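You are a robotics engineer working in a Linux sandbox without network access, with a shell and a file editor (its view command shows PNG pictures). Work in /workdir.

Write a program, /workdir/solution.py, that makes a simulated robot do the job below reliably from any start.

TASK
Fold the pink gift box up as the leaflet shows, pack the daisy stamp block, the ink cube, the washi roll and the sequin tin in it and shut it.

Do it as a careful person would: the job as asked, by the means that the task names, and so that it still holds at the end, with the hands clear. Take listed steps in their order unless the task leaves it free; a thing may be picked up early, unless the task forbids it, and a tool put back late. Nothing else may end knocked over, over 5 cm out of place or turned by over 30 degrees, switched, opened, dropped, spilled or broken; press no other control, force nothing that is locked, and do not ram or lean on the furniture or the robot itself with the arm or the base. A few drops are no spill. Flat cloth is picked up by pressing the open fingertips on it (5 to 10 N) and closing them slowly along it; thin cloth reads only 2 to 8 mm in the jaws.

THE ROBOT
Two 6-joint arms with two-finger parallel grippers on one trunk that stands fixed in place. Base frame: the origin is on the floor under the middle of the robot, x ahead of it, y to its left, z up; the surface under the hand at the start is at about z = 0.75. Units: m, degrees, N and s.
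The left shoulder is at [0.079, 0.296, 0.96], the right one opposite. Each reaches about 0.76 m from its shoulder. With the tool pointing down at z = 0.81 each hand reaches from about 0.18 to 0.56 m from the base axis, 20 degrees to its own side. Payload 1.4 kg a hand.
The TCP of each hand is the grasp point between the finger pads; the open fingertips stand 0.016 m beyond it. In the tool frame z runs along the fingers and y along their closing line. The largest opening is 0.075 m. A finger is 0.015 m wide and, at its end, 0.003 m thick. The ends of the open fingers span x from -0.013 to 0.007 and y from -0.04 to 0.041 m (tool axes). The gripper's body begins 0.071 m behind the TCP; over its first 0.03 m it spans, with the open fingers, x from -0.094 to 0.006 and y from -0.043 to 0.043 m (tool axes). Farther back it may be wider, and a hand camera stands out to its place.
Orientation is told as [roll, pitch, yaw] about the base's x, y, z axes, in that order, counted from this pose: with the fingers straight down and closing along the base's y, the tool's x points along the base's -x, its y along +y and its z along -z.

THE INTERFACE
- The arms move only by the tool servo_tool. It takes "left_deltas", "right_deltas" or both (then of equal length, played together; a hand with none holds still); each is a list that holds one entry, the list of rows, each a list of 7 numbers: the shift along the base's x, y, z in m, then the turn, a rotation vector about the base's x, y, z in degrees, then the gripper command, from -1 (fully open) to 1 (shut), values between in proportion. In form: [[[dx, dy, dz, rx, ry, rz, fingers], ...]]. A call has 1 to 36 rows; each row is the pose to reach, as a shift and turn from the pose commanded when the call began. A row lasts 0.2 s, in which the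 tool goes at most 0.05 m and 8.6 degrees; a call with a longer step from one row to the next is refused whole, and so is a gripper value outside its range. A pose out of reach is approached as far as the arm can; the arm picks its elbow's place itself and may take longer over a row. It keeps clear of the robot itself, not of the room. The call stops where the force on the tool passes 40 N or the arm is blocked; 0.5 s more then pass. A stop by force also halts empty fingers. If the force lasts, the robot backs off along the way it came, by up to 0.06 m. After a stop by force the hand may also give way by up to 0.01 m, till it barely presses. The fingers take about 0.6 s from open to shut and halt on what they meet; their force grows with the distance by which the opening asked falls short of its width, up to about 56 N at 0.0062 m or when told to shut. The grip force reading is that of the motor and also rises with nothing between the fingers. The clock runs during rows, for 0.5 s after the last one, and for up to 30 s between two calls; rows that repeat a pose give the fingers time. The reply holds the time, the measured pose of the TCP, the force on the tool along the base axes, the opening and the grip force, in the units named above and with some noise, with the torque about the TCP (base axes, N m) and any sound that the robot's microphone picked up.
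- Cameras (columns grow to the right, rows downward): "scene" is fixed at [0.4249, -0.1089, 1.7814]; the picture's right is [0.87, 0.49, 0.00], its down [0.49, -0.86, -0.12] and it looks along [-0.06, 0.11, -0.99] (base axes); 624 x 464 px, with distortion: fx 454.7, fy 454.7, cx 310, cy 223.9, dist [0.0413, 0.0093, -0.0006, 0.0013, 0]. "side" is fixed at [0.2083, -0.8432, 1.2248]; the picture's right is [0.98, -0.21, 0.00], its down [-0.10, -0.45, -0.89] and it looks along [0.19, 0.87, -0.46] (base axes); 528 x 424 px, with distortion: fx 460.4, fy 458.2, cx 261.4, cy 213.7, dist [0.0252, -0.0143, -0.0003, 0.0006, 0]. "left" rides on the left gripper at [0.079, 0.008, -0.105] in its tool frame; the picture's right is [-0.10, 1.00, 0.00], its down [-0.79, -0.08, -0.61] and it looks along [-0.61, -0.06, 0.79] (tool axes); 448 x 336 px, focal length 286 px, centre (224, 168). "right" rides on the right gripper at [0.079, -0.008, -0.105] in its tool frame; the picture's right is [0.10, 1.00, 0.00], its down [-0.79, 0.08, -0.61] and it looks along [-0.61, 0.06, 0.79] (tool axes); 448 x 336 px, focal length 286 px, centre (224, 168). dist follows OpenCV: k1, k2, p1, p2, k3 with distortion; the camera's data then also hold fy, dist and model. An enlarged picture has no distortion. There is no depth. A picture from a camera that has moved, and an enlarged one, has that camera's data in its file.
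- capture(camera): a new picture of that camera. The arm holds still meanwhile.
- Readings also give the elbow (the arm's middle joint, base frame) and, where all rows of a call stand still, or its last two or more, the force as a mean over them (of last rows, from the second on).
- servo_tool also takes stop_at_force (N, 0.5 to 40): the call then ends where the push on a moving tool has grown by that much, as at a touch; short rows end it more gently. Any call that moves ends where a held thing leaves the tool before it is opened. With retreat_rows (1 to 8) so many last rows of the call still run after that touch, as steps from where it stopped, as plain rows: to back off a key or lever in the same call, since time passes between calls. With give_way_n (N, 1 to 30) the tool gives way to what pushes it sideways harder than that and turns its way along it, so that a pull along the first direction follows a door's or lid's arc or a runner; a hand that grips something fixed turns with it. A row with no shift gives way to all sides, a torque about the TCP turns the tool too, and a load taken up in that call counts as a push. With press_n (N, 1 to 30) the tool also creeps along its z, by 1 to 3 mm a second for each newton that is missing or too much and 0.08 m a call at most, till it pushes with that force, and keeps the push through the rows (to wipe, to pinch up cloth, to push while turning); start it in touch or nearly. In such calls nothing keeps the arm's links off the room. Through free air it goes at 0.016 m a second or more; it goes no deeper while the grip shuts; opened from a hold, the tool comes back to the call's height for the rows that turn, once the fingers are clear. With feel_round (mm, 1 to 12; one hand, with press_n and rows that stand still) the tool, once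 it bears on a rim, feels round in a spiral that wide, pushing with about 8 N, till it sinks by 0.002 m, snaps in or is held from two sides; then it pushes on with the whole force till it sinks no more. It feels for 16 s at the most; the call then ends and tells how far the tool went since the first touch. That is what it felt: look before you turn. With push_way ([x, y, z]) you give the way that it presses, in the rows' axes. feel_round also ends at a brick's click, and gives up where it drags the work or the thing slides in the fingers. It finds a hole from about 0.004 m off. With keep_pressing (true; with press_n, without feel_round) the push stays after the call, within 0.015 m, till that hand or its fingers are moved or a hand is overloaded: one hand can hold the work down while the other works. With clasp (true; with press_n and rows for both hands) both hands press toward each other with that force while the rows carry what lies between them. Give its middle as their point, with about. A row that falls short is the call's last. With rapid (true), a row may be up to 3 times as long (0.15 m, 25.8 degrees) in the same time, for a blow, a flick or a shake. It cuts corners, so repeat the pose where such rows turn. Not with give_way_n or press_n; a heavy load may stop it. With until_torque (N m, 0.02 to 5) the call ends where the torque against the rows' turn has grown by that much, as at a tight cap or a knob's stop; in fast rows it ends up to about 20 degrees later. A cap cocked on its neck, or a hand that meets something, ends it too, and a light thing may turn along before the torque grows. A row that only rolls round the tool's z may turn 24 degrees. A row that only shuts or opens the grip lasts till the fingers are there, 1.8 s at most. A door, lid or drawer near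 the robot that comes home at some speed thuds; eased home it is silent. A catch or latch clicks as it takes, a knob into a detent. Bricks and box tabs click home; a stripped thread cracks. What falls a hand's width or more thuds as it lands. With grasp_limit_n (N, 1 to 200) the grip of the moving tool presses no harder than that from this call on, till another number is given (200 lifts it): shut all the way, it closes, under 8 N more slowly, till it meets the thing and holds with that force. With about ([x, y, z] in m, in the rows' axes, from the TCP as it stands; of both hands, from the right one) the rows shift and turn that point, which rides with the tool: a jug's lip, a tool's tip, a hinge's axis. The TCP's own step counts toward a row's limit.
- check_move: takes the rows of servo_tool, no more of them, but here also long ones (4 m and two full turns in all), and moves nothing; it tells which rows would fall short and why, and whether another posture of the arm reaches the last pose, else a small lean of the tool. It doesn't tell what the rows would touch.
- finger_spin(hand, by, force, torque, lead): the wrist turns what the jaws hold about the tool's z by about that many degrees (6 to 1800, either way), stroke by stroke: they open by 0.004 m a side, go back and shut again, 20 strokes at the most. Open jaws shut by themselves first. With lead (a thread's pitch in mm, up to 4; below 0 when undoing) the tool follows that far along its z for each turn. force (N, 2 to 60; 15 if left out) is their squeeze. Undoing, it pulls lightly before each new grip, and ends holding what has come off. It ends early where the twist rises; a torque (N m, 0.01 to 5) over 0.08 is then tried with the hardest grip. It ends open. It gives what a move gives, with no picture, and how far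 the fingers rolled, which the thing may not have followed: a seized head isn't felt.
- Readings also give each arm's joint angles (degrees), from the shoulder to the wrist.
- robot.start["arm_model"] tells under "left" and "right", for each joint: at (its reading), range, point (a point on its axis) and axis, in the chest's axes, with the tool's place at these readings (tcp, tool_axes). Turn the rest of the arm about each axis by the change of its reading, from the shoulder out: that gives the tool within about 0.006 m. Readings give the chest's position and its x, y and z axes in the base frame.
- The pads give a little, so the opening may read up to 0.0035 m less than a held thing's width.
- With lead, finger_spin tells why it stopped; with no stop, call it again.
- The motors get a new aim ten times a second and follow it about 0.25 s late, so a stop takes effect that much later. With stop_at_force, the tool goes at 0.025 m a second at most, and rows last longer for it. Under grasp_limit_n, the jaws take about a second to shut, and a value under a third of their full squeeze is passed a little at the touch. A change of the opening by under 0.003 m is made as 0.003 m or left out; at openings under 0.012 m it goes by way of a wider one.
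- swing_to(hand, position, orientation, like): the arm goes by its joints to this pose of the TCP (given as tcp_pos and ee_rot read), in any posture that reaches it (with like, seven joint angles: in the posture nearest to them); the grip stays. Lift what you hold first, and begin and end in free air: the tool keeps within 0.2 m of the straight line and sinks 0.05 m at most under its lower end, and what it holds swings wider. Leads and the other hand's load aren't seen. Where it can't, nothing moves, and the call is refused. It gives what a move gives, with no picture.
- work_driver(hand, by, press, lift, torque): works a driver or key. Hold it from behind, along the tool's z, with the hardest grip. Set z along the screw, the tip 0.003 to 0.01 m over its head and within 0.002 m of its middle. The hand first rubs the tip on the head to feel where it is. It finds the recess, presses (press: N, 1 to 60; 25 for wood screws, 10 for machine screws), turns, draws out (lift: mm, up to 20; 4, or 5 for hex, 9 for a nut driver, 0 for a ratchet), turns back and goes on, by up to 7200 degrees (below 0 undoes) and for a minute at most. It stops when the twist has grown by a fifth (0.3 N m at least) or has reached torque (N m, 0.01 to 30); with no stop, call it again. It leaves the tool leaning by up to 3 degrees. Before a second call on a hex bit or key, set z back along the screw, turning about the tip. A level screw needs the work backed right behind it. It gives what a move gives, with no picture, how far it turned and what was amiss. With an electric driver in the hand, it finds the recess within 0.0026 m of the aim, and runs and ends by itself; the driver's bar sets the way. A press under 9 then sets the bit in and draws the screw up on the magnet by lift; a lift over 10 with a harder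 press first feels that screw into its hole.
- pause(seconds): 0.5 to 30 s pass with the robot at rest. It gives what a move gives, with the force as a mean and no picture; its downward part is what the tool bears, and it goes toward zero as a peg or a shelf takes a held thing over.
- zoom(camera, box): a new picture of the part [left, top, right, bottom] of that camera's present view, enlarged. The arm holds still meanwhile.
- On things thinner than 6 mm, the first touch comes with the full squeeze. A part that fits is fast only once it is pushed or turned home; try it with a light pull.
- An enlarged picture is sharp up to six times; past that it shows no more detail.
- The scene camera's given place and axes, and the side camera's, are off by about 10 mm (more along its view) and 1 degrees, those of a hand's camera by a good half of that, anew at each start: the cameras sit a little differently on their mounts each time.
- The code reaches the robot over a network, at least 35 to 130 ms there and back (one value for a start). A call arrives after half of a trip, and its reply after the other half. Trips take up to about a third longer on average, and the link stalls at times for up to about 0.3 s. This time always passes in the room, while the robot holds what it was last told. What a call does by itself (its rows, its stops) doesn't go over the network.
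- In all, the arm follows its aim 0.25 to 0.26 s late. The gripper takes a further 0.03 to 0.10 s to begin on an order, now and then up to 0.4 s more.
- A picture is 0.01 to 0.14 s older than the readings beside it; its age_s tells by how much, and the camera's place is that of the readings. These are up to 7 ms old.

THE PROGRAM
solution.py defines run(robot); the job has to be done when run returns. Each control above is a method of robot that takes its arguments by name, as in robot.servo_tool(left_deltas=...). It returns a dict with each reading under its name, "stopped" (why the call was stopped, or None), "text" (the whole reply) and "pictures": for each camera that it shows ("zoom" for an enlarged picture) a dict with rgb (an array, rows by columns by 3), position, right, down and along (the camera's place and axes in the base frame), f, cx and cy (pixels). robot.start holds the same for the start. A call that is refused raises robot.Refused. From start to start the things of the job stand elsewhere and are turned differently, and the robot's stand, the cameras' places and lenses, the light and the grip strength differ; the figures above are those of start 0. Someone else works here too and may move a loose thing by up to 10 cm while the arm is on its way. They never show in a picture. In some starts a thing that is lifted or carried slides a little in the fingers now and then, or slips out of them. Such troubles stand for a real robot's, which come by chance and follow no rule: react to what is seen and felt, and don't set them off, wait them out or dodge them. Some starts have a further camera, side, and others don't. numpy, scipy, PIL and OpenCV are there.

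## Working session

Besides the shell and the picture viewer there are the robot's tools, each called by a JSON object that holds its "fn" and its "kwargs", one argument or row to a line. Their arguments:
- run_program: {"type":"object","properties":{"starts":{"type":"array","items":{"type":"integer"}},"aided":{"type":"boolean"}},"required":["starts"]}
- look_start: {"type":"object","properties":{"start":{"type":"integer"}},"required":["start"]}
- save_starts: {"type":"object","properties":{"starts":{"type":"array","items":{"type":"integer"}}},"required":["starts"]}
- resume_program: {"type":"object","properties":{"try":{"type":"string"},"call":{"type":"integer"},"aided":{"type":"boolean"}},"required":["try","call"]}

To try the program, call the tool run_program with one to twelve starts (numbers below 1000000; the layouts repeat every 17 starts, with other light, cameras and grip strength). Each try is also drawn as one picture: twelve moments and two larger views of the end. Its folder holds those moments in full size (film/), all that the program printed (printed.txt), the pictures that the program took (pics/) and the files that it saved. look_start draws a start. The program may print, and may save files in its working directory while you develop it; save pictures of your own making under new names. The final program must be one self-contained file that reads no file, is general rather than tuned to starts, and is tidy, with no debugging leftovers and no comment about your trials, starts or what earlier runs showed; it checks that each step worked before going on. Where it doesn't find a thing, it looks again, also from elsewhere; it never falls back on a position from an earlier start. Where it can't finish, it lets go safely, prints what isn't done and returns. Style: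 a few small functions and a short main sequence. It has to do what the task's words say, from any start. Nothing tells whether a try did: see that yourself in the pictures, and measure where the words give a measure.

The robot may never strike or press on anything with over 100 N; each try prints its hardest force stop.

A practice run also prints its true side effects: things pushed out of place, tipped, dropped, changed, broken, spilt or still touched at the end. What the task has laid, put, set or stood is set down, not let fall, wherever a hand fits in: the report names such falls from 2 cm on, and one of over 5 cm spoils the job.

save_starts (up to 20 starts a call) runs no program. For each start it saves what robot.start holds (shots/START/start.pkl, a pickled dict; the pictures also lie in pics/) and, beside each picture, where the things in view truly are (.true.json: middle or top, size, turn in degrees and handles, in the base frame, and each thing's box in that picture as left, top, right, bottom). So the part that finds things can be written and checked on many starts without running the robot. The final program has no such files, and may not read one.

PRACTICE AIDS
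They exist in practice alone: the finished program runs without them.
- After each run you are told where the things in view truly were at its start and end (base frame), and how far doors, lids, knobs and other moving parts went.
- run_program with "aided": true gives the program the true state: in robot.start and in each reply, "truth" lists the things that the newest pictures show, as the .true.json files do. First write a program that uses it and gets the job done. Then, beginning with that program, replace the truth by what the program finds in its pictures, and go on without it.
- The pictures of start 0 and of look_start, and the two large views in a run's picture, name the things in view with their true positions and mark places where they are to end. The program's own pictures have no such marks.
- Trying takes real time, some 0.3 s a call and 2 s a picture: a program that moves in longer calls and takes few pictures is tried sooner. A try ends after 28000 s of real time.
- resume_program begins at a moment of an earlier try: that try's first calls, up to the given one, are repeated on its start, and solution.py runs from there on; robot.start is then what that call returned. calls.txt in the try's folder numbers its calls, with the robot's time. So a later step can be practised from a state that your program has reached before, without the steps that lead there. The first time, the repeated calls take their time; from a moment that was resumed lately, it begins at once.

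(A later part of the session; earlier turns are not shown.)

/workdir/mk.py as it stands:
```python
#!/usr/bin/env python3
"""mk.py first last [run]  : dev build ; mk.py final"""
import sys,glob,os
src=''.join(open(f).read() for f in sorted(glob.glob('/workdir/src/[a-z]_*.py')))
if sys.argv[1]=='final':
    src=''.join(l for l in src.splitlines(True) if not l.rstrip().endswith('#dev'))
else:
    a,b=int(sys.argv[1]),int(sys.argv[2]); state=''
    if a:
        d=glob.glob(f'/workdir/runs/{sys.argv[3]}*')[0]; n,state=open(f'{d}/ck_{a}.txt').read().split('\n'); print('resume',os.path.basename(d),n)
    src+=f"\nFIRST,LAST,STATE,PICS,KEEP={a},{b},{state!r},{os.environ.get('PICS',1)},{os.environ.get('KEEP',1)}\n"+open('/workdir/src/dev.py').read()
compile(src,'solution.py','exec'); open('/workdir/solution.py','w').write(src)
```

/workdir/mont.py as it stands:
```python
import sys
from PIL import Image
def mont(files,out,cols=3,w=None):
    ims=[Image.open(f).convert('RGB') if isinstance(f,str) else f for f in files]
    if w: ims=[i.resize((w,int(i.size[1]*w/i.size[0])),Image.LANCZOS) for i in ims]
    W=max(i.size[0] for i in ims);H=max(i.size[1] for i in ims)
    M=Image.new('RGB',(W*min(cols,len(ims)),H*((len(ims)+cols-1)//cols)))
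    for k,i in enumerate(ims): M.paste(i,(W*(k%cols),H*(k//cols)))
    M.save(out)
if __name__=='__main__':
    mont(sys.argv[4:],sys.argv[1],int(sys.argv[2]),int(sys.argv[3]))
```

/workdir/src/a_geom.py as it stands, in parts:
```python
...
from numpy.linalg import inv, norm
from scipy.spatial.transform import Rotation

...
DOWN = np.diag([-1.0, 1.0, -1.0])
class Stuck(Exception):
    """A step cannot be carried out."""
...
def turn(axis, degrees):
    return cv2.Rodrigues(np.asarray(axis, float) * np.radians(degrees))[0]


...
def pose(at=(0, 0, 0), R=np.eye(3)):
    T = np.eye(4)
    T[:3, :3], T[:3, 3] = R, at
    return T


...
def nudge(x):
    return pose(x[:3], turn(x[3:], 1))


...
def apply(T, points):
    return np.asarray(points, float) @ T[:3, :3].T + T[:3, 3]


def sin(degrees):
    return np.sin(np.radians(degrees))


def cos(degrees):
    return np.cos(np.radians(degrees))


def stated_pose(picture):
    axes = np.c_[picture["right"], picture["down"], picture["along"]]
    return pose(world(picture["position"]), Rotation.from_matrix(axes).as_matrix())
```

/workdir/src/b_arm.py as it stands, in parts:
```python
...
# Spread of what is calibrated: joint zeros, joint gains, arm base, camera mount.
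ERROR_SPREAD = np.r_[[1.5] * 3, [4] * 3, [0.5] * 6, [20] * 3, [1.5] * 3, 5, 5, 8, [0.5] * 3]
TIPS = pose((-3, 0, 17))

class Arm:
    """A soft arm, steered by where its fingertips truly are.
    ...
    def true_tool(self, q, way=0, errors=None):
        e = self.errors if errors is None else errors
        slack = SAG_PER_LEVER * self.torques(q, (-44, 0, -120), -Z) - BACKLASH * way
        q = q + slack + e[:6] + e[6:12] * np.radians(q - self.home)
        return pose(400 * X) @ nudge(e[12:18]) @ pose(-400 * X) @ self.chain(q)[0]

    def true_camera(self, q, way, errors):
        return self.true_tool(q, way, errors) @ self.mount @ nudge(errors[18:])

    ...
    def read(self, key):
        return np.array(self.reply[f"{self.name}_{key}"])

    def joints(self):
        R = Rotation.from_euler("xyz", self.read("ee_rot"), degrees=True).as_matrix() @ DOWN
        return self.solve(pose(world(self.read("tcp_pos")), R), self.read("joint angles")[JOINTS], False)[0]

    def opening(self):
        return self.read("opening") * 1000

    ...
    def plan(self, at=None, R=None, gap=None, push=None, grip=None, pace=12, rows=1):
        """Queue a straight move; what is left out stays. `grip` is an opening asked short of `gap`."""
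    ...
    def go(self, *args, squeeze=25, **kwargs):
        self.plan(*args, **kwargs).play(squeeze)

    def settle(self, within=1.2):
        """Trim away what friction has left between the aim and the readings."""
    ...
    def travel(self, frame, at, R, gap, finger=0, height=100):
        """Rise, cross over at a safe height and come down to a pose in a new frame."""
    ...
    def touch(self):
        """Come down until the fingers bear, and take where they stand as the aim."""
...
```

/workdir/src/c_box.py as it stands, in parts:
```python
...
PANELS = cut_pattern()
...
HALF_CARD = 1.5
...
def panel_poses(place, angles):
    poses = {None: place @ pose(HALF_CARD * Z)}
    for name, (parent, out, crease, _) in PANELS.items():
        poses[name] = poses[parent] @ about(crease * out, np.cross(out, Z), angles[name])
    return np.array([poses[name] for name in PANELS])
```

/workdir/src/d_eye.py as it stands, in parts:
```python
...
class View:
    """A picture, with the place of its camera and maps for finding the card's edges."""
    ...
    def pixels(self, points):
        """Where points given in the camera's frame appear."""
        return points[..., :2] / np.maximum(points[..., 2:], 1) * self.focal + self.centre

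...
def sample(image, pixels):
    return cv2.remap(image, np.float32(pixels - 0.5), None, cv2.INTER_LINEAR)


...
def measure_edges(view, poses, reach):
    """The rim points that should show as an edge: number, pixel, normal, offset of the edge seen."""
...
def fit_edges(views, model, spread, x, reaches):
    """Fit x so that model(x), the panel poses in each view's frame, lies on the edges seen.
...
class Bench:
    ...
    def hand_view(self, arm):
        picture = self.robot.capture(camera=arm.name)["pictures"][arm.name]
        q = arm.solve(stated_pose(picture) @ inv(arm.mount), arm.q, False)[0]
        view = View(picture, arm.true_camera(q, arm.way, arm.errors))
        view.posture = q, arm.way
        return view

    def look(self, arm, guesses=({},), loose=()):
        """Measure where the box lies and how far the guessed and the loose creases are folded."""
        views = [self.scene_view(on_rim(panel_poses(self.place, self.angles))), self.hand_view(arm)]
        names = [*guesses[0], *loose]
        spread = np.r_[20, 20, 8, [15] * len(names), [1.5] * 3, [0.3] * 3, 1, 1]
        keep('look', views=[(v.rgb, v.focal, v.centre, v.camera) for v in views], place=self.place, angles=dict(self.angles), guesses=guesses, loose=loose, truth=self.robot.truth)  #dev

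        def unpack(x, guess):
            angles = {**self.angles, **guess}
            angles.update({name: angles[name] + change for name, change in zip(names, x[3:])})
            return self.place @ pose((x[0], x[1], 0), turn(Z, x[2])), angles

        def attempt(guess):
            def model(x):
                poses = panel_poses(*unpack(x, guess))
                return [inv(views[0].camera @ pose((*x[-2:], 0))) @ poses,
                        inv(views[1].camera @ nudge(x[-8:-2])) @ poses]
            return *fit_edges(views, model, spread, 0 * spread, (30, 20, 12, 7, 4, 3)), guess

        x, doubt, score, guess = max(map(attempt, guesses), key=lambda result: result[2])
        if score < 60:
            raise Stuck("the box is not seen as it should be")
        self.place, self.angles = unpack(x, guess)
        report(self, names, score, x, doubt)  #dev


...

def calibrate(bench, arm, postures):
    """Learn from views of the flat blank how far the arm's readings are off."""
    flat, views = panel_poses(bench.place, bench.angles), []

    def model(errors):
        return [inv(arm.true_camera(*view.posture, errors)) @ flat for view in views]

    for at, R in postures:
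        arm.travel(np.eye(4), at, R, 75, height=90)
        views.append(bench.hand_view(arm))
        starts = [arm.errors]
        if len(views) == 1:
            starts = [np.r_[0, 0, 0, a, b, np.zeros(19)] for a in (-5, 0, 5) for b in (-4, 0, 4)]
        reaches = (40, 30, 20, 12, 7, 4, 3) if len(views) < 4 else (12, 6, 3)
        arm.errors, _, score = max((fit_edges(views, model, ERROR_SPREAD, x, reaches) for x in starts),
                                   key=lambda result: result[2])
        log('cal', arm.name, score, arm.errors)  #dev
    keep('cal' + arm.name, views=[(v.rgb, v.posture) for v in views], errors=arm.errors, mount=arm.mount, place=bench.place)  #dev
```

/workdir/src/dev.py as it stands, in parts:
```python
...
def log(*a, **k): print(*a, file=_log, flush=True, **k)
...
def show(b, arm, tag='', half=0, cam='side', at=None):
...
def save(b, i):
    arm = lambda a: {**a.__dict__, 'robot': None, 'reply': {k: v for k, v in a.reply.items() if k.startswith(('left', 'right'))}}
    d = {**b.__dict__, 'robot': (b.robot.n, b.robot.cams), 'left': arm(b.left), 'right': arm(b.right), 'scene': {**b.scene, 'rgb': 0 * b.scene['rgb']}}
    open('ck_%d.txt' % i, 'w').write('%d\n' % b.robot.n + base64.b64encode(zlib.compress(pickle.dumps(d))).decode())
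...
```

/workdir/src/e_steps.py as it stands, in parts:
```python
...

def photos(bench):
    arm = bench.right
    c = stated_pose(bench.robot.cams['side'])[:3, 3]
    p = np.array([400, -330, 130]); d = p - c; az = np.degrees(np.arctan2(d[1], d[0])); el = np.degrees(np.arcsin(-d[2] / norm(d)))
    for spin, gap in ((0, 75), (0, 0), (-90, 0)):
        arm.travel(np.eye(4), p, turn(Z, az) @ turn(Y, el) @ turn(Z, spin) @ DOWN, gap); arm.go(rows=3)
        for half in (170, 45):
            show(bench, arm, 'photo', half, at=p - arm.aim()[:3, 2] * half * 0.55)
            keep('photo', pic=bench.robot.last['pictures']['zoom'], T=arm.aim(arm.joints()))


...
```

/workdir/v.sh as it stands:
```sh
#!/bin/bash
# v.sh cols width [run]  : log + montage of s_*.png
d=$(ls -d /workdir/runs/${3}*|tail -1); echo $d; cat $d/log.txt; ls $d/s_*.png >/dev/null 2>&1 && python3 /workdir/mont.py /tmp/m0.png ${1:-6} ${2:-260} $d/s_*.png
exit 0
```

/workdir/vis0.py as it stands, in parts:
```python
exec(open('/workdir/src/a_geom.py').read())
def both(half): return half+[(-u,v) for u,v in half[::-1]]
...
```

```bash
cd /workdir && ./v.sh 2 528; tail -1 runs/024*/calls.txt
```

```text
/workdir/runs/024_start9
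blank [ 386.3 -150.4] 4 [-9.5  2.3 -1.2  0.2 -0.4 -9.9  0.5 -0.3  0. ] 415.0
cal right 129.5 [  0.4  -0.3  -0.1  -0.9  -0.1  -2.2  -0.    0.   -0.    0.   -0.    0.  -10.1   1.9   2.8  -0.2  -0.5   0.    0.2  -0.3  -1.4  -0.    0.   -0. ]
cal right 269.0 [ 0.2 -0.2 -0.3  0.1  0.4 -2.5 -0.1  0.  -0.  -0.   0.1 -0.  -7.8  5.2  5.9  0.1 -1.4 -0.2 -1.   2.   1.   0.1  0.2  0.1]
cal right 406.5 [-0.  -0.5  0.   0.3  0.6 -2.9 -0.2 -0.   0.  -0.1  0.1  0.  -6.8  6.   7.9  0.3 -1.4 -0.4 -1.   3.2  4.  -0.1  0.3  0.2]
cal right 611.0 [ 0.  -0.4 -0.1  0.4  0.5 -2.9 -0.1 -0.   0.1 -0.1  0.1  0.  -5.8  5.9  6.4  0.3 -1.5 -0.3 -1.4  4.   2.  -0.2  0.2  0.2]
cal right 729.5 [-0.1 -0.2  0.2  0.   0.5 -2.8 -0.2 -0.   0.1 -0.   0.1  0.1 -5.1  6.4  7.1  0.3 -1.5 -0.4 -1.6  4.8  0.9 -0.2  0.2  0.1]
cal right 820.5 [-0.  -0.1  0.3 -0.2  0.5 -2.8 -0.2 -0.1  0.2 -0.   0.1  0.1 -5.4  6.3  8.4  0.2 -1.5 -0.4 -1.8  4.4  1.2 -0.2  0.2  0.2]
cal right 937.5 [ 0.1  0.1  0.8 -0.7  0.5 -2.5 -0.1 -0.3  0.2  0.3  0.   0.1 -5.2  5.8 11.3  0.1 -1.7 -0.2 -2.4  4.3  1.6 -0.2  0.4  0.3]
cal right 1130.5 [ 0.1  0.1  1.  -0.9  0.5 -2.7  0.  -0.2  0.1  0.1  0.1  0.1 -4.3  6.7 10.9  0.1 -1.5 -0.3 -2.7  4.7  0.6 -0.1  0.5  0.4]
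cal left 302.5 [-0.3  0.2  0.3  2.8 -0.8 -1.2 -0.   0.  -0.  -0.  -0.   0.   6.7  9.9  5.  -0.1  0.5 -0.2  0.7  0.  -1.   0.  -0.  -0. ]
cal left 499.0 [-0.4 -0.1  0.3  3.6 -0.1 -2.1 -0.  -0.   0.   0.   0.1  0.1  3.4  1.2  3.7 -1.   0.6  0.3  4.1 -0.7 -1.1  0.1 -0.1 -0.1]
cal left 645.5 [-0.3 -0.6  0.3  4.6 -0.8 -1.6 -0.  -0.1  0.1 -0.   0.1  0.1  7.8  1.9  2.3 -0.8 -0.3  0.   5.4 -0.6  1.   0.1 -0.  -0.2]
cal left 804.5 [-0.2 -0.1  0.5  3.7 -0.9 -1.3 -0.   0.1  0.  -0.   0.1  0.   7.8  3.9  6.  -0.7 -0.3 -0.1  4.8 -1.2  1.1 -0.   0.  -0.1]
cal left 1007.5 [-0.4 -0.2 -0.3  4.7 -0.7 -1.9 -0.1 -0.1 -0.2 -0.   0.2  0.   4.8  1.7  0.2 -1.  -0.   0.2  4.5  0.8 -1.   0.1  0.1  0. ]
cal left 990.0 [-0.3 -0.2 -0.4  4.7 -0.9 -1.3 -0.1 -0.   0.2  0.1  0.2 -0.1  5.7  6.   1.6 -0.6 -0.2 -0.1  3.2 -1.7  1.9 -0.1  0.  -0. ]
cal left 1134.0 [-0.2  0.1 -0.7  4.5 -1.  -1.4 -0.4 -0.1  0.2 -0.   0.2  0.1  3.9  6.6  2.  -0.1  0.  -0.2  5.7 -2.7  1.9 -0.4 -0.3 -0.3]
cal left 1373.5 [ 0.1  0.2 -0.9  4.6 -1.5 -0.5 -0.3 -0.   0.6  0.2  0.1  0.1  7.6 11.2  5.3  0.5 -0.5 -0.7  6.1 -3.9  4.  -0.3 -0.3 -0.4]
== done 0 prepare call 38 sim 100 real 61
photo r [ 398 -331  130] e [-2 -1  0] F [-2 -1  0] Ty-0.1 o75/0 box [0 0 0 0 0] 
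photo r [ 398 -331  130] e [-2 -1  0] F [-2 -1  0] Ty-0.1 o75/0 box [0 0 0 0 0] 
photo r [ 399 -331  130] e [-1 -1  0] F [-1 -1  0] Ty-0.0 o0/29 box [0 0 0 0 0] 
photo r [ 399 -331  130] e [-1 -1  0] F [-1 -1  0] Ty-0.0 o0/29 box [0 0 0 0 0] 
photo r [ 399 -330  130] e [-1  0  0] F [-2  0  0] Ty0.0 o0/29 box [0 0 0 0 0] 
photo r [ 399 -330  130] e [-1  0  0] F [-2  0  0] Ty0.0 o0/29 box [0 0 0 0 0] 
== done 1 photos call 50 sim 120 real 74
50 119.7 s zoom
```

```bash
cd /workdir && cat > off.py <<'E'
import glob,pickle
exec(''.join(l for f in sorted(glob.glob('/workdir/src/[a-z]_*.py')) for l in open(f) if not l.rstrip().endswith('#dev')))
from PIL import Image
np.set_printoptions(linewidth=200,suppress=True,precision=1)
class Fake:
    def __init__(s,i): s.start=pickle.load(open(f'/workdir/shots/{i}/start.pkl','rb'))
def draw(view,poses,reach=4,z=1):
    im=cv2.resize(view.rgb,None,fx=z,fy=z); sh,px,n,o=measure_edges(view,poses,reach)
    for p,d in zip(px,o): cv2.circle(im,tuple((p*z).astype(int).tolist()),1,(0,255,0) if abs(d)<1.5 else (0,0,255),-1)
    return im
def grid(ims,cols,w=None):
    if w: ims=[cv2.resize(i,(w,int(w*.75)),interpolation=cv2.INTER_AREA) for i in ims]
    ims=ims+[0*ims[0]]*(-len(ims)%cols); Image.fromarray(np.vstack([np.hstack(ims[k:k+cols]) for k in range(0,len(ims),cols)])).save('/tmp/m0.png')
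E
python3 - <<'E'
exec(open('/workdir/off.py').read())
ims=[]
for k,f in enumerate(sorted(glob.glob('/workdir/runs/024*/photo*.pkl'))):
    d=pickle.load(open(f,'rb')); v=View(d['pic'],stated_pose(d['pic'])); T=inv(v.camera)@d['T']; im=v.rgb.copy()
    s=v.focal/T[2,3]; step=50 if k%2==0 else 10
    for a in np.arange(0,600,s*step):
        im[::4,min(int(a),im.shape[1]-1)]=(255,255,0); im[min(int(a),im.shape[0]-1),::4]=(255,255,0)
    ims.append((255*(im/255)**.6).astype(np.uint8))
grid([ims[i] for i in (0,2,4,1,3,5)],3,520)
E
```

```text
(no output)
```

View /tmp/m0.png

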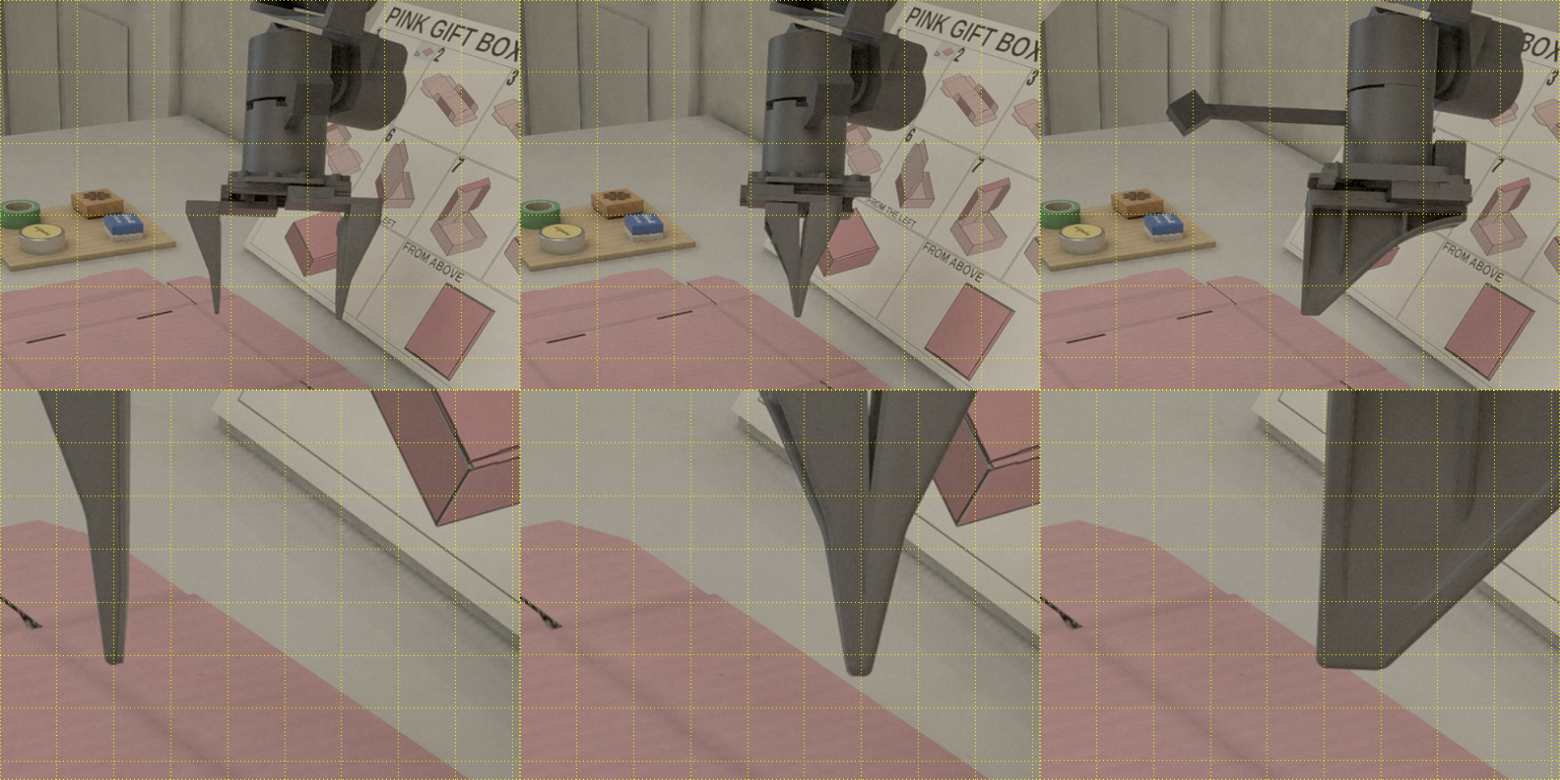

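```bash
cd /workdir
python3 - <<'E'
exec(open('/workdir/off.py').read())
def tips(view,guess):
    out=[]
    red=cv2.GaussianBlur(view.rgb[...,0].astype(np.float32),(0,0),0.7)
    for g in guess:
        gr=g+np.stack(np.meshgrid(np.arange(-35,35,.25),np.arange(-40,45,.25)),-1)
        p=sample(red,gr); dark=p<(np.percentile(p[-1],10)+np.median(p[:40]))/2
        lab=cv2.connectedComponents(np.uint8(dark))[1]; f=lab==lab[-1,p[-1].argmin()]
        top=f.any(1).argmax(); out.append([gr[top+6][f[top+6],0].mean(),gr[top,0,1]])
    return np.array(out)
fits={('022_start10','R'):[0.43,-3.37,-11.55,-.21,-.22,-.04],('022_start10','L'):[-3.69,3.58,-6.1,.05,.4,.52],('022_start27','R'):[-2.5,3.69,-4.93,-.26,-.53,-.14],('022_start27','L'):[2.28,2.25,-.02,-.86,.42,.24]}
AP=np.array([[6,-38.7,15.7],[6,38.7,15.7]])
def test(rgbs,mount,m):
    for rgb in rgbs:
        v=View(dict(rgb=rgb,f=286,cx=224,cy=168),mount); t=tips(v,v.pixels(apply(inv(mount),AP)))
        C=mount@nudge(np.array(m)); from scipy.optimize import least_squares
        s=least_squares(lambda x:(v.pixels(apply(inv(C)@pose(x[:3],turn(Z,x[3])),AP))-t).ravel(),np.zeros(4)); print(t.ravel(),s.x)
for (run,h),m in fits.items():
    st,data=pickle.load(open(f'/workdir/runs/{run}/cal.pkl','rb')); r=Fake(0); r.start=st; a=Arm(r,'right' if h=='R' else 'left'); print(run,h)
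    test([list(d[3]['pictures'].values())[0]['rgb'] for d in data if d[0]==h][:3],a.mount,m)
for f in glob.glob('/workdir/runs/024*/cal*.pkl'):
    d=pickle.load(open(f,'rb')); print(f); test([v[0] for v in d['views'][:3]],d['mount'],d['errors'][18:])
E
```

```text
022_start10 R
[150.4 139.  285.8 134.4] [-3.9 -3.4 12.  -8. ]
[150.5 139.2 296.8 150.6] [-0.3 -0.6 -1.4 -0.4]
[150.5 139.2 296.9 150.6] [-0.3 -0.5 -1.5 -0.4]
022_start10 L
[153.5 137.2 305.6 124.1] [ 1.   0.6 -0.7  0.4]
[153.7 136.9 305.6 123.9] [ 1.   0.6 -0.6  0.4]
[153.4 136.9 305.5 124.1] [ 1.   0.5 -0.7  0.5]
022_start27 R
[155.5 123.2 308.3 137.5] [ 0.3  0.  -1.7  0.4]
[155.6 123.2 308.8 138. ] [ 0.4  0.2 -2.2  0.6]
[155.5 123.2 309.  138. ] [ 0.5  0.2 -2.4  0.6]
022_start27 L
[137.4 135.  295.7 119.9] [ 0.6  0.1 -0.8 -0.5]
[137.5 134.8 295.5 119.9] [ 0.6  0.1 -0.5 -0.4]
[137.4 134.8 295.5 120.2] [ 0.6  0.  -0.6 -0.3]
/workdir/runs/024_start9/calleft_002.pkl
[136.4 142.2 293.7 130.8] [0.3 1.3 4.9 0.2]
[136.4 142.2 292.5 130.5] [-0.2  0.9  5.8  0.1]
[136.4 142.2 293.7 130.5] [0.3 1.3 4.9 0.1]
/workdir/runs/024_start9/calright_001.pkl
[145.1 120.  303.9 132.4] [ 0.8 -0.9 -0.9 -0.3]
[145.  120.  303.9 132.4] [ 0.9 -1.  -1.  -0.3]
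[145.1 119.8 303.8 132.4] [ 0.8 -1.  -0.8 -0.2]
```

```bash
cd /workdir && python3 - <<'E'
import re
p='/workdir/src/b_arm.py'; s=open(p).read()
s=s.replace("[1.5] * 3, 5, 5, 8, [0.5] * 3]","[1.5] * 3, [0.5] * 6]").replace("TIPS = pose((-3, 0, 17))","TIPS = pose(16 * Z)")
s=s.replace("self.true_tool(q, way, errors) @ self.mount @ nudge(errors[18:])","self.true_tool(q, way, errors) @ nudge(errors[18:]) @ self.mount")
open(p,'w').write(s)
p='/workdir/src/d_eye.py'; s=open(p).read()
s=s[:s.index("def calibrate(")]+'''def true_mount(views, mount):
    """Where the camera sits on the hand, from where it sees the corners of the open fingertips."""
    corners = np.array([[6.4, -38.7, 15], [6.4, 38.7, 15]])
    red = np.float32(np.percentile([view.rgb[..., 0] for view in views], 60, axis=0))
    window = np.stack(np.meshgrid(np.arange(-35, 35, 0.25), np.arange(-45, 45, 0.25)), -1)

    def expected(x):
        return views[0].pixels(apply(inv(pose(x[:3], turn(Z, x[3])) @ mount), corners))

    seen = []
    for pixel in expected(np.zeros(4)):
        patch = sample(red, pixel + window)
        parts = cv2.connectedComponents(np.uint8(patch < (patch[-1].min() + np.median(patch[:40])) / 2))[1]
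        finger = parts == parts[-1, patch[-1].argmin()]
        top = finger.any(1).argmax()
        seen.append(pixel + [window[top, finger[top + 6], 0].mean(), window[top, 0, 1]])
    x = least_squares(lambda x: (expected(x) - seen).ravel(), np.zeros(4)).x
    log('mount', x)  #dev
    return pose(x[:3], turn(Z, x[3])) @ mount


def calibrate(bench, arm, viewpoints):
    """Learn from views of the flat blank how far the arm's readings are off."""
    flat, views = panel_poses(bench.place, bench.angles), []
    for at, R in viewpoints:
        arm.travel(np.eye(4), at, R, 75, height=90)
        views.append(bench.hand_view(arm))
    arm.mount = true_mount(views, arm.mount)

    def refit(errors, count, reaches):
        def model(x):
            return [inv(arm.true_camera(*view.posture, x)) @ flat for view in views[:count]]
        errors, _, score = fit_edges(views[:count], model, ERROR_SPREAD, errors, reaches)
        return score, tuple(errors)

    wrist_errors = [np.r_[0, 0, 0, a, b, np.zeros(19)] for a in (-5, 0, 5) for b in (-4, 0, 4)]
    score, errors = max(refit(errors, 2, (40, 30, 20, 12, 7, 4)) for errors in wrist_errors)
    for count in range(3, len(views) + 1):
        score, errors = refit(np.array(errors), count, (25, 12, 6, 3))
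        log(score, end=' ')  #dev
    log('cal', arm.name, np.array(errors))  #dev
    if score < 70 * len(views):
        raise Stuck(f"the {arm.name} hand could not be trued up")
    arm.errors = np.array(errors)
'''
s=s.replace('''    def look(self, arm''','''    def crease(self, name):
        """A frame on a panel's crease: x points into the parent panel, z out of its inner face."""
        parent, out, distance, _ = PANELS[name]
        T = panel_poses(self.place, self.angles)[list(PANELS).index(parent)]
        return T @ pose(distance * out, np.c_[-out, np.cross(out, Z), Z])

    def look(self, arm''')
open(p,'w').write(s)
p='/workdir/src/a_geom.py'; s=open(p).read()
s=s.replace("from scipy.spatial","from scipy.optimize import least_squares\nfrom scipy.spatial"); open(p,'w').write(s)
p='/workdir/src/e_steps.py'; s=open(p).read()
s=s[:s.index("def photos(")]+'''def stroke(bench, arm, name, length, along, spin, over, roll=40):
    """Stand one finger on the parent panel, clamp the free edge with the other and roll the hand."""
    def tilted(degrees):
        return turn(Y, degrees) @ turn(Z, spin) @ DOWN

    angle, inner = bench.angles[name], -np.sign(spin)
    foot = min(70 - length * cos(angle) - HALF_CARD * sin(angle), length + 4)
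    arm.travel(bench.crease(name), (foot, along, 10), tilted(-2.3), 75, inner, height=0 if arm.near else 80)
    arm.settle()
    arm.touch()
    show(bench, arm, 'touch')  #dev
    foot = arm.at()[0]
    arm.finger = 0.3 * inner
    arm.go(push=-22 * Z)
    show(bench, arm, 'press', 60)  #dev
    arm.go(grip=length * cos(angle) + foot - 16, rows=4, squeeze=15)
    show(bench, arm, 'clamp', 60)  #dev
    arm.q, arm.gap, arm.finger = arm.joints(), arm.opening(), inner
    arm.go(R=tilted(roll), grip=arm.gap - 20, squeeze=15)
    show(bench, arm, 'roll', 60)  #dev
    if angle > 20 and arm.opening() < arm.gap - 15:
        arm.go(gap=foot * sin(over) / sin(over - roll), push=-26 * Z, pace=5, squeeze=20)
        show(bench, arm, 'shut', 60)  #dev
        bench.robot.pause(seconds=15)
        show(bench, arm, 'held')  #dev
    arm.go(gap=75, push=-8 * Z)
    arm.plan(push=0 * Z).go((foot, along, 60), tilted(0))
    show(bench, arm, 'off')  #dev


def raise_side(bench, name):
    arm = bench.right
    s = 1 if name == "near side" else -1
    arm.near = False
    for _ in range(7):
        if bench.angles[name] > 86:
            return
        stroke(bench, arm, name, 48, -30 * s, 90 * s, 156)
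        arm.near = True
        bench.look(arm, [{name: angle} for angle in range(0, 106, 15)])
    raise Stuck(f"the {name} would not stand up")


STEPS = [("prepare", prepare), ("near", lambda b: raise_side(b, "near side")), ("far", lambda b: raise_side(b, "far side"))]
'''
open(p,'w').write(s)
E
./mk.py 0 2
```

```text
(no output)
```

{"fn": "run_program", "kwargs": {
  "starts": [9],
  "aided": true
}}

```text
start 9: the program ran to its end; ended at 231 s after 110 calls; force stops 0; side effects: kit box right side is still touched; picture: runs/025_start9/film.png
truly, at the start (base frame, m): pink gift box middle [0.398, -0.153, 0.751], turned -177.0 degrees; daisy stamp block middle [0.499, 0.195, 0.768], turned -88.0 degrees; pink gift box inside top [0.398, -0.155, 0.753], turned -177.0 degrees; ink cube middle [0.497, 0.115, 0.768], turned -98.0 degrees; washi roll middle [0.409, 0.198, 0.768], turned 88.0 degrees; sequin tin middle [0.407, 0.118, 0.767], turned -82.0 degrees; order board middle [0.453, 0.156, 0.754], turned -92.0 degrees; pink gift box right front ear middle [0.272, -0.047, 0.751], turned to -0.0 degrees (shut 90.0, open 0.0); pink gift box right side middle [0.278, -0.16, 0.751], turned to 0.0 degrees (shut 90.0, open 0.0); pink gift box front wall middle [0.392, -0.043, 0.751], turned to -0.0 degrees (shut 90.0, open 0.0); pink gift box wall top middle [0.391, -0.015, 0.751], turned to -0.0 degrees (shut 90.0, open 0.0); pink gift box inner wall middle [0.389, 0.012, 0.751], turned to 0.0 degrees (shut 90.0, open 0.0); pink gift box right back ear middle [0.284, -0.27, 0.751], turned to 0.0 degrees (shut 90.0, open 0.0); pink gift box back wall middle [0.404, -0.264, 0.751], turned to -0.0 degrees (shut 90.0, open 0.0);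 pink gift box left front ear middle [0.513, -0.035, 0.751], turned to -0.0 degrees (shut 90.0, open 0.0); pink gift box left side middle [0.519, -0.147, 0.751], turned to 0.0 degrees (shut 90.0, open 0.0)
truly, at the end (base frame, m): pink gift box middle [0.386, -0.153, 0.751], turned -177.0 degrees; daisy stamp block middle [0.499, 0.195, 0.768], turned -88.0 degrees; pink gift box inside top [0.386, -0.155, 0.753], turned -177.0 degrees; ink cube middle [0.497, 0.115, 0.768], turned -98.0 degrees; washi roll middle [0.409, 0.198, 0.768], turned 88.0 degrees; sequin tin middle [0.407, 0.118, 0.767], turned -82.0 degrees; pink gift box right side middle [0.306, -0.157, 0.769], turned to 132.1 degrees (shut 90.0, open 0.0); pink gift box right back ear middle [0.311, -0.267, 0.77], turned to -0.8 degrees (shut 90.0, open 0.0); pink gift box back wall middle [0.392, -0.264, 0.751], turned to 0.0 degrees (shut 90.0, open 0.0); pink gift box right front ear middle [0.299, -0.045, 0.77], turned to -0.8 degrees (shut 90.0, open 0.0); pink gift box front wall middle [0.38, -0.042, 0.752], turned to 0.0 degrees (shut 90.0, open 0.0); pink gift box wall top middle [0.378, -0.015, 0.752], turned to -0.0 degrees (shut 90.0, open 0.0); pink gift box left side middle [0.506, -0.146, 0.752], turned to 0.0 degrees (shut 90.0, open 0.0); pink gift box left back ear middle [0.512, -0.256, 0.752], turned to 0.0 degrees (shut 90.0, open 0.0); pink gift box lid middle [0.398, -0.369, 0.751], turned to 0.0 degrees (shut 90.0, open 0.0); pink gift box right lid wing middle [0.288, -0.378, 0.752], turned to 0.0 degrees (shut 90.0, open 0.0)
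truly, parts that move: pink gift box right front ear turns from 90 (shut) to 0 (open) degrees: -0 at the start, -10.5 to 0.4 on the way, -0.8 at the end; pink gift box right side turns from 90 (shut) to 0 (open) degrees: 0 at the start, 0 to 139.6 on the way, 132.1 at the end; pink gift box front wall turns from 90 (shut) to 0 (open) degrees: -0 at the start, -0 to 0.1 on the way, 0 at the end; pink gift box wall top turns from 90 (shut) to 0 (open) degrees: -0 at the start, -0 to -0 on the way, -0 at the end; pink gift box inner wall turns from 90 (shut) to 0 (open) degrees: 0 at the start, 0 to 0 on the way, -0 at the end; pink gift box right back ear turns from 90 (shut) to 0 (open) degrees: 0 at the start, -10.5 to 0.4 on the way, -0.8 at the end; pink gift box back wall turns from 90 (shut) to 0 (open) degrees: -0 at the start, -0 to 0.1 on the way, 0 at the end; pink gift box left front ear turns from 90 (shut) to 0 (open) degrees: -0 at the start, -0 to -0 on the way, -0 at the end
```

```bash
cd /workdir && ./v.sh 7 230
```

```text
/workdir/runs/025_start9
blank [ 386.3 -150.4] 4 [-9.6  2.3 -1.2  0.2 -0.4 -9.9  0.5 -0.3  0. ] 415.0
mount [-4.9 -0.  -2.7  0.7]
396.0 600.5 733.5 817.5 956.0 1150.5 cal right [ 0.  -0.   0.9 -0.8  0.5 -3.6  0.  -0.1  0.1  0.2  0.1  0.  -4.5  6.6 10.4  0.2 -1.6 -0.3  0.2 -0.1  0.  -0.5 -0.1 -0. ]
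mount [-0.3  3.8 -0.7 -0.6]
624.5 772.0 973.5 1031.5 1103.5 1269.0 cal left [-0.  -0.8 -0.9  5.7 -1.3 -1.8 -0.4 -0.   0.1 -0.2  0.1  0.1  9.   5.9 -6.8  0.3 -0.3 -0.4  0.1  0.5  0.   0.4 -0.3 -0.3]
== done 0 prepare call 38 sim 102 real 68
touch r [ 19 -32   2] e [0 0 0] F [-3  1 10] Ty-0.3 o75/0 box [0 0 0 0 0] 
press r [-10 -33   0] e [-3 -1 -2] F [-3  1 26] Ty-1.0 o75/0 box [0 0 0 0 0] 
clamp r [ -6 -32   0] e [ 1  0 -1] F [-3  0 26] Ty-0.7 o66/14 box [-1  0  0  0  0] 
roll r [ 21 -30  -4] e [ 5  2 -5] F [-1  0 22] Ty-0.4 o55/5 box [0 0 0 0 0] ns:54
off r [ 14 -32  60] e [-5 -2  0] F [2 1 2] Ty0.0 o75/0 box [2 0 1 0 0] ns:24
  look [ 388. -150.] 2.7 sc 412 off [0 0 1 0 0] ns 30(23.8)
touch r [ 30 -29   3] e [0 0 0] F [-1  0  7] Ty0.3 o75/0 box [0 0 1 0 0] 
press r [  1 -30   0] e [-3  0 -2] F [ 2  1 23] Ty0.8 o74/0 box [0 0 1 0 0] 
clamp r [  1 -29   0] e [-3  0 -2] F [-1  1 25] Ty-0.3 o70/11 box [-2  0  0  0  0] 
roll r [ 37 -27  -7] e [12  2 -8] F [-1 -1 22] Ty-0.4 o49/0 box [-2  0  0  0  0] ns:90
shut r [ 29 -27  -2] e [ 4  2 -3] F [-3  1 26] Ty0.0 o12/0 box [-2  0  0  0  0] ns:43
held r [ 29 -27  -2] e [ 4  2 -3] F [-3  1 26] Ty0.0 o12/0 box [-2  0  0  0  0] 
off r [ 25 -33  60] e [-5 -3  0] F [1 0 0] Ty0.0 o75/0 box [-3  0  1  0  0] 
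  look [ 386. -150.] 2.8 sc 393 off [-1  0  1  0  0] ns 45(42.8)
touch r [ 36 -28   3] e [0 0 0] F [0 0 6] Ty0.3 o75/0 box [-1  0  1  0  0] 
press r [  8 -28   0] e [-2  0 -2] F [ 2  1 25] Ty0.8 o75/0 box [-1  0  0  0  0] 
clamp r [ 10 -29   0] e [ 0  0 -2] F [ 0  0 25] Ty-0.3 o56/8 box [-5  0  0  0  0] ns:58
roll r [ 40 -26  -7] e [13  3 -7] F [-1  0 22] Ty-0.4 o35/0 box [-5  0  0  0  0] ns:116
shut r [ 26 -27  -2] e [-1  2 -2] F [-1  2 25] Ty0.3 o17/7 box [-5  0  0  0  0] nbe:-6 nfe:-6 ns:138
held r [ 26 -27  -2] e [-1  2 -2] F [-1  2 25] Ty0.3 o17/7 box [-5  0  0  0  0] nbe:-10 nfe:-10 ns:140
off r [ 32 -32  59] e [-4 -2 -1] F [2 1 0] Ty0.0 o75/0 box [-5  0  1  0  0] nbe:0 nfe:0 ns:83
  look [ 381. -150.] 2.9 sc 385 off [0 0 1 0 0] ns 85(83.1)
touch r [ 52 -30   2] e [0 0 0] F [-2  0  6] Ty-0.2 o74/0 box [0 0 0 0 0] 
press r [ 23 -31  -1] e [-3 -1 -2] F [-1  1 25] Ty-0.5 o74/0 box [0 0 0 0 0] 
clamp r [ 26 -30   0] e [ 0  0 -2] F [-1  0 25] Ty-0.4 o52/13 box [-7  0  0  0  0] ns:90
TEXT ['stopped in row 9 (right hand): the held thing left the tool; the commanded pose is now the measured one']
FAILED near Stuck('the right arm was held up') 
```

View /tmp/m0.png

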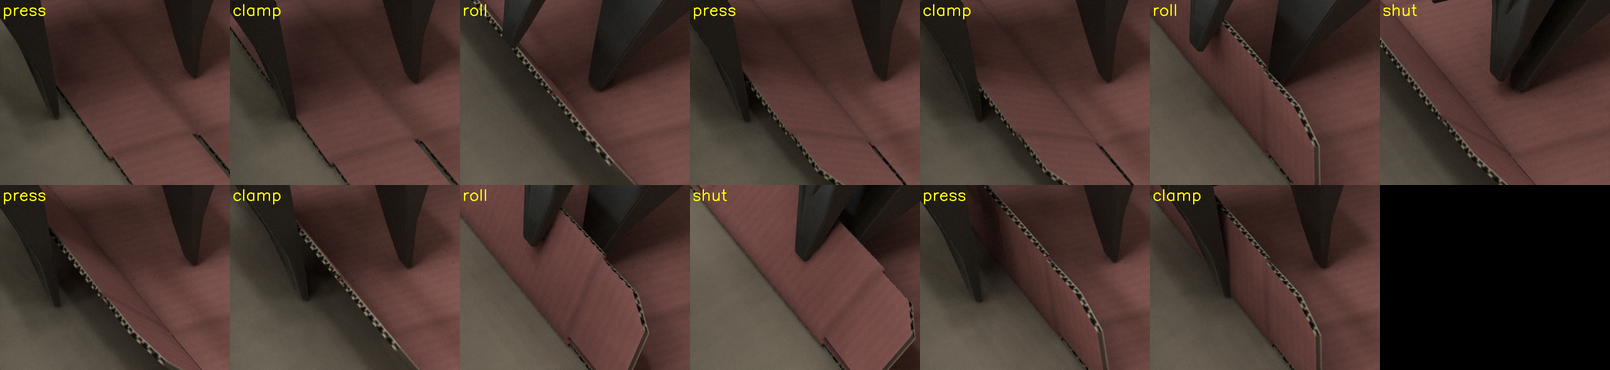

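```bash
cd /workdir && ls && wc -l src/*.py
```

```text
kin.py
kin2.py
lib0.py
lib1.py
mk.py
mont.py
off.py
pics
runs
shots
solution.py
src
start0
v.sh
vis0.py
   72 src/a_geom.py
  195 src/b_arm.py
   69 src/c_box.py
  232 src/d_eye.py
   60 src/dev.py
   73 src/e_steps.py
  701 total
```

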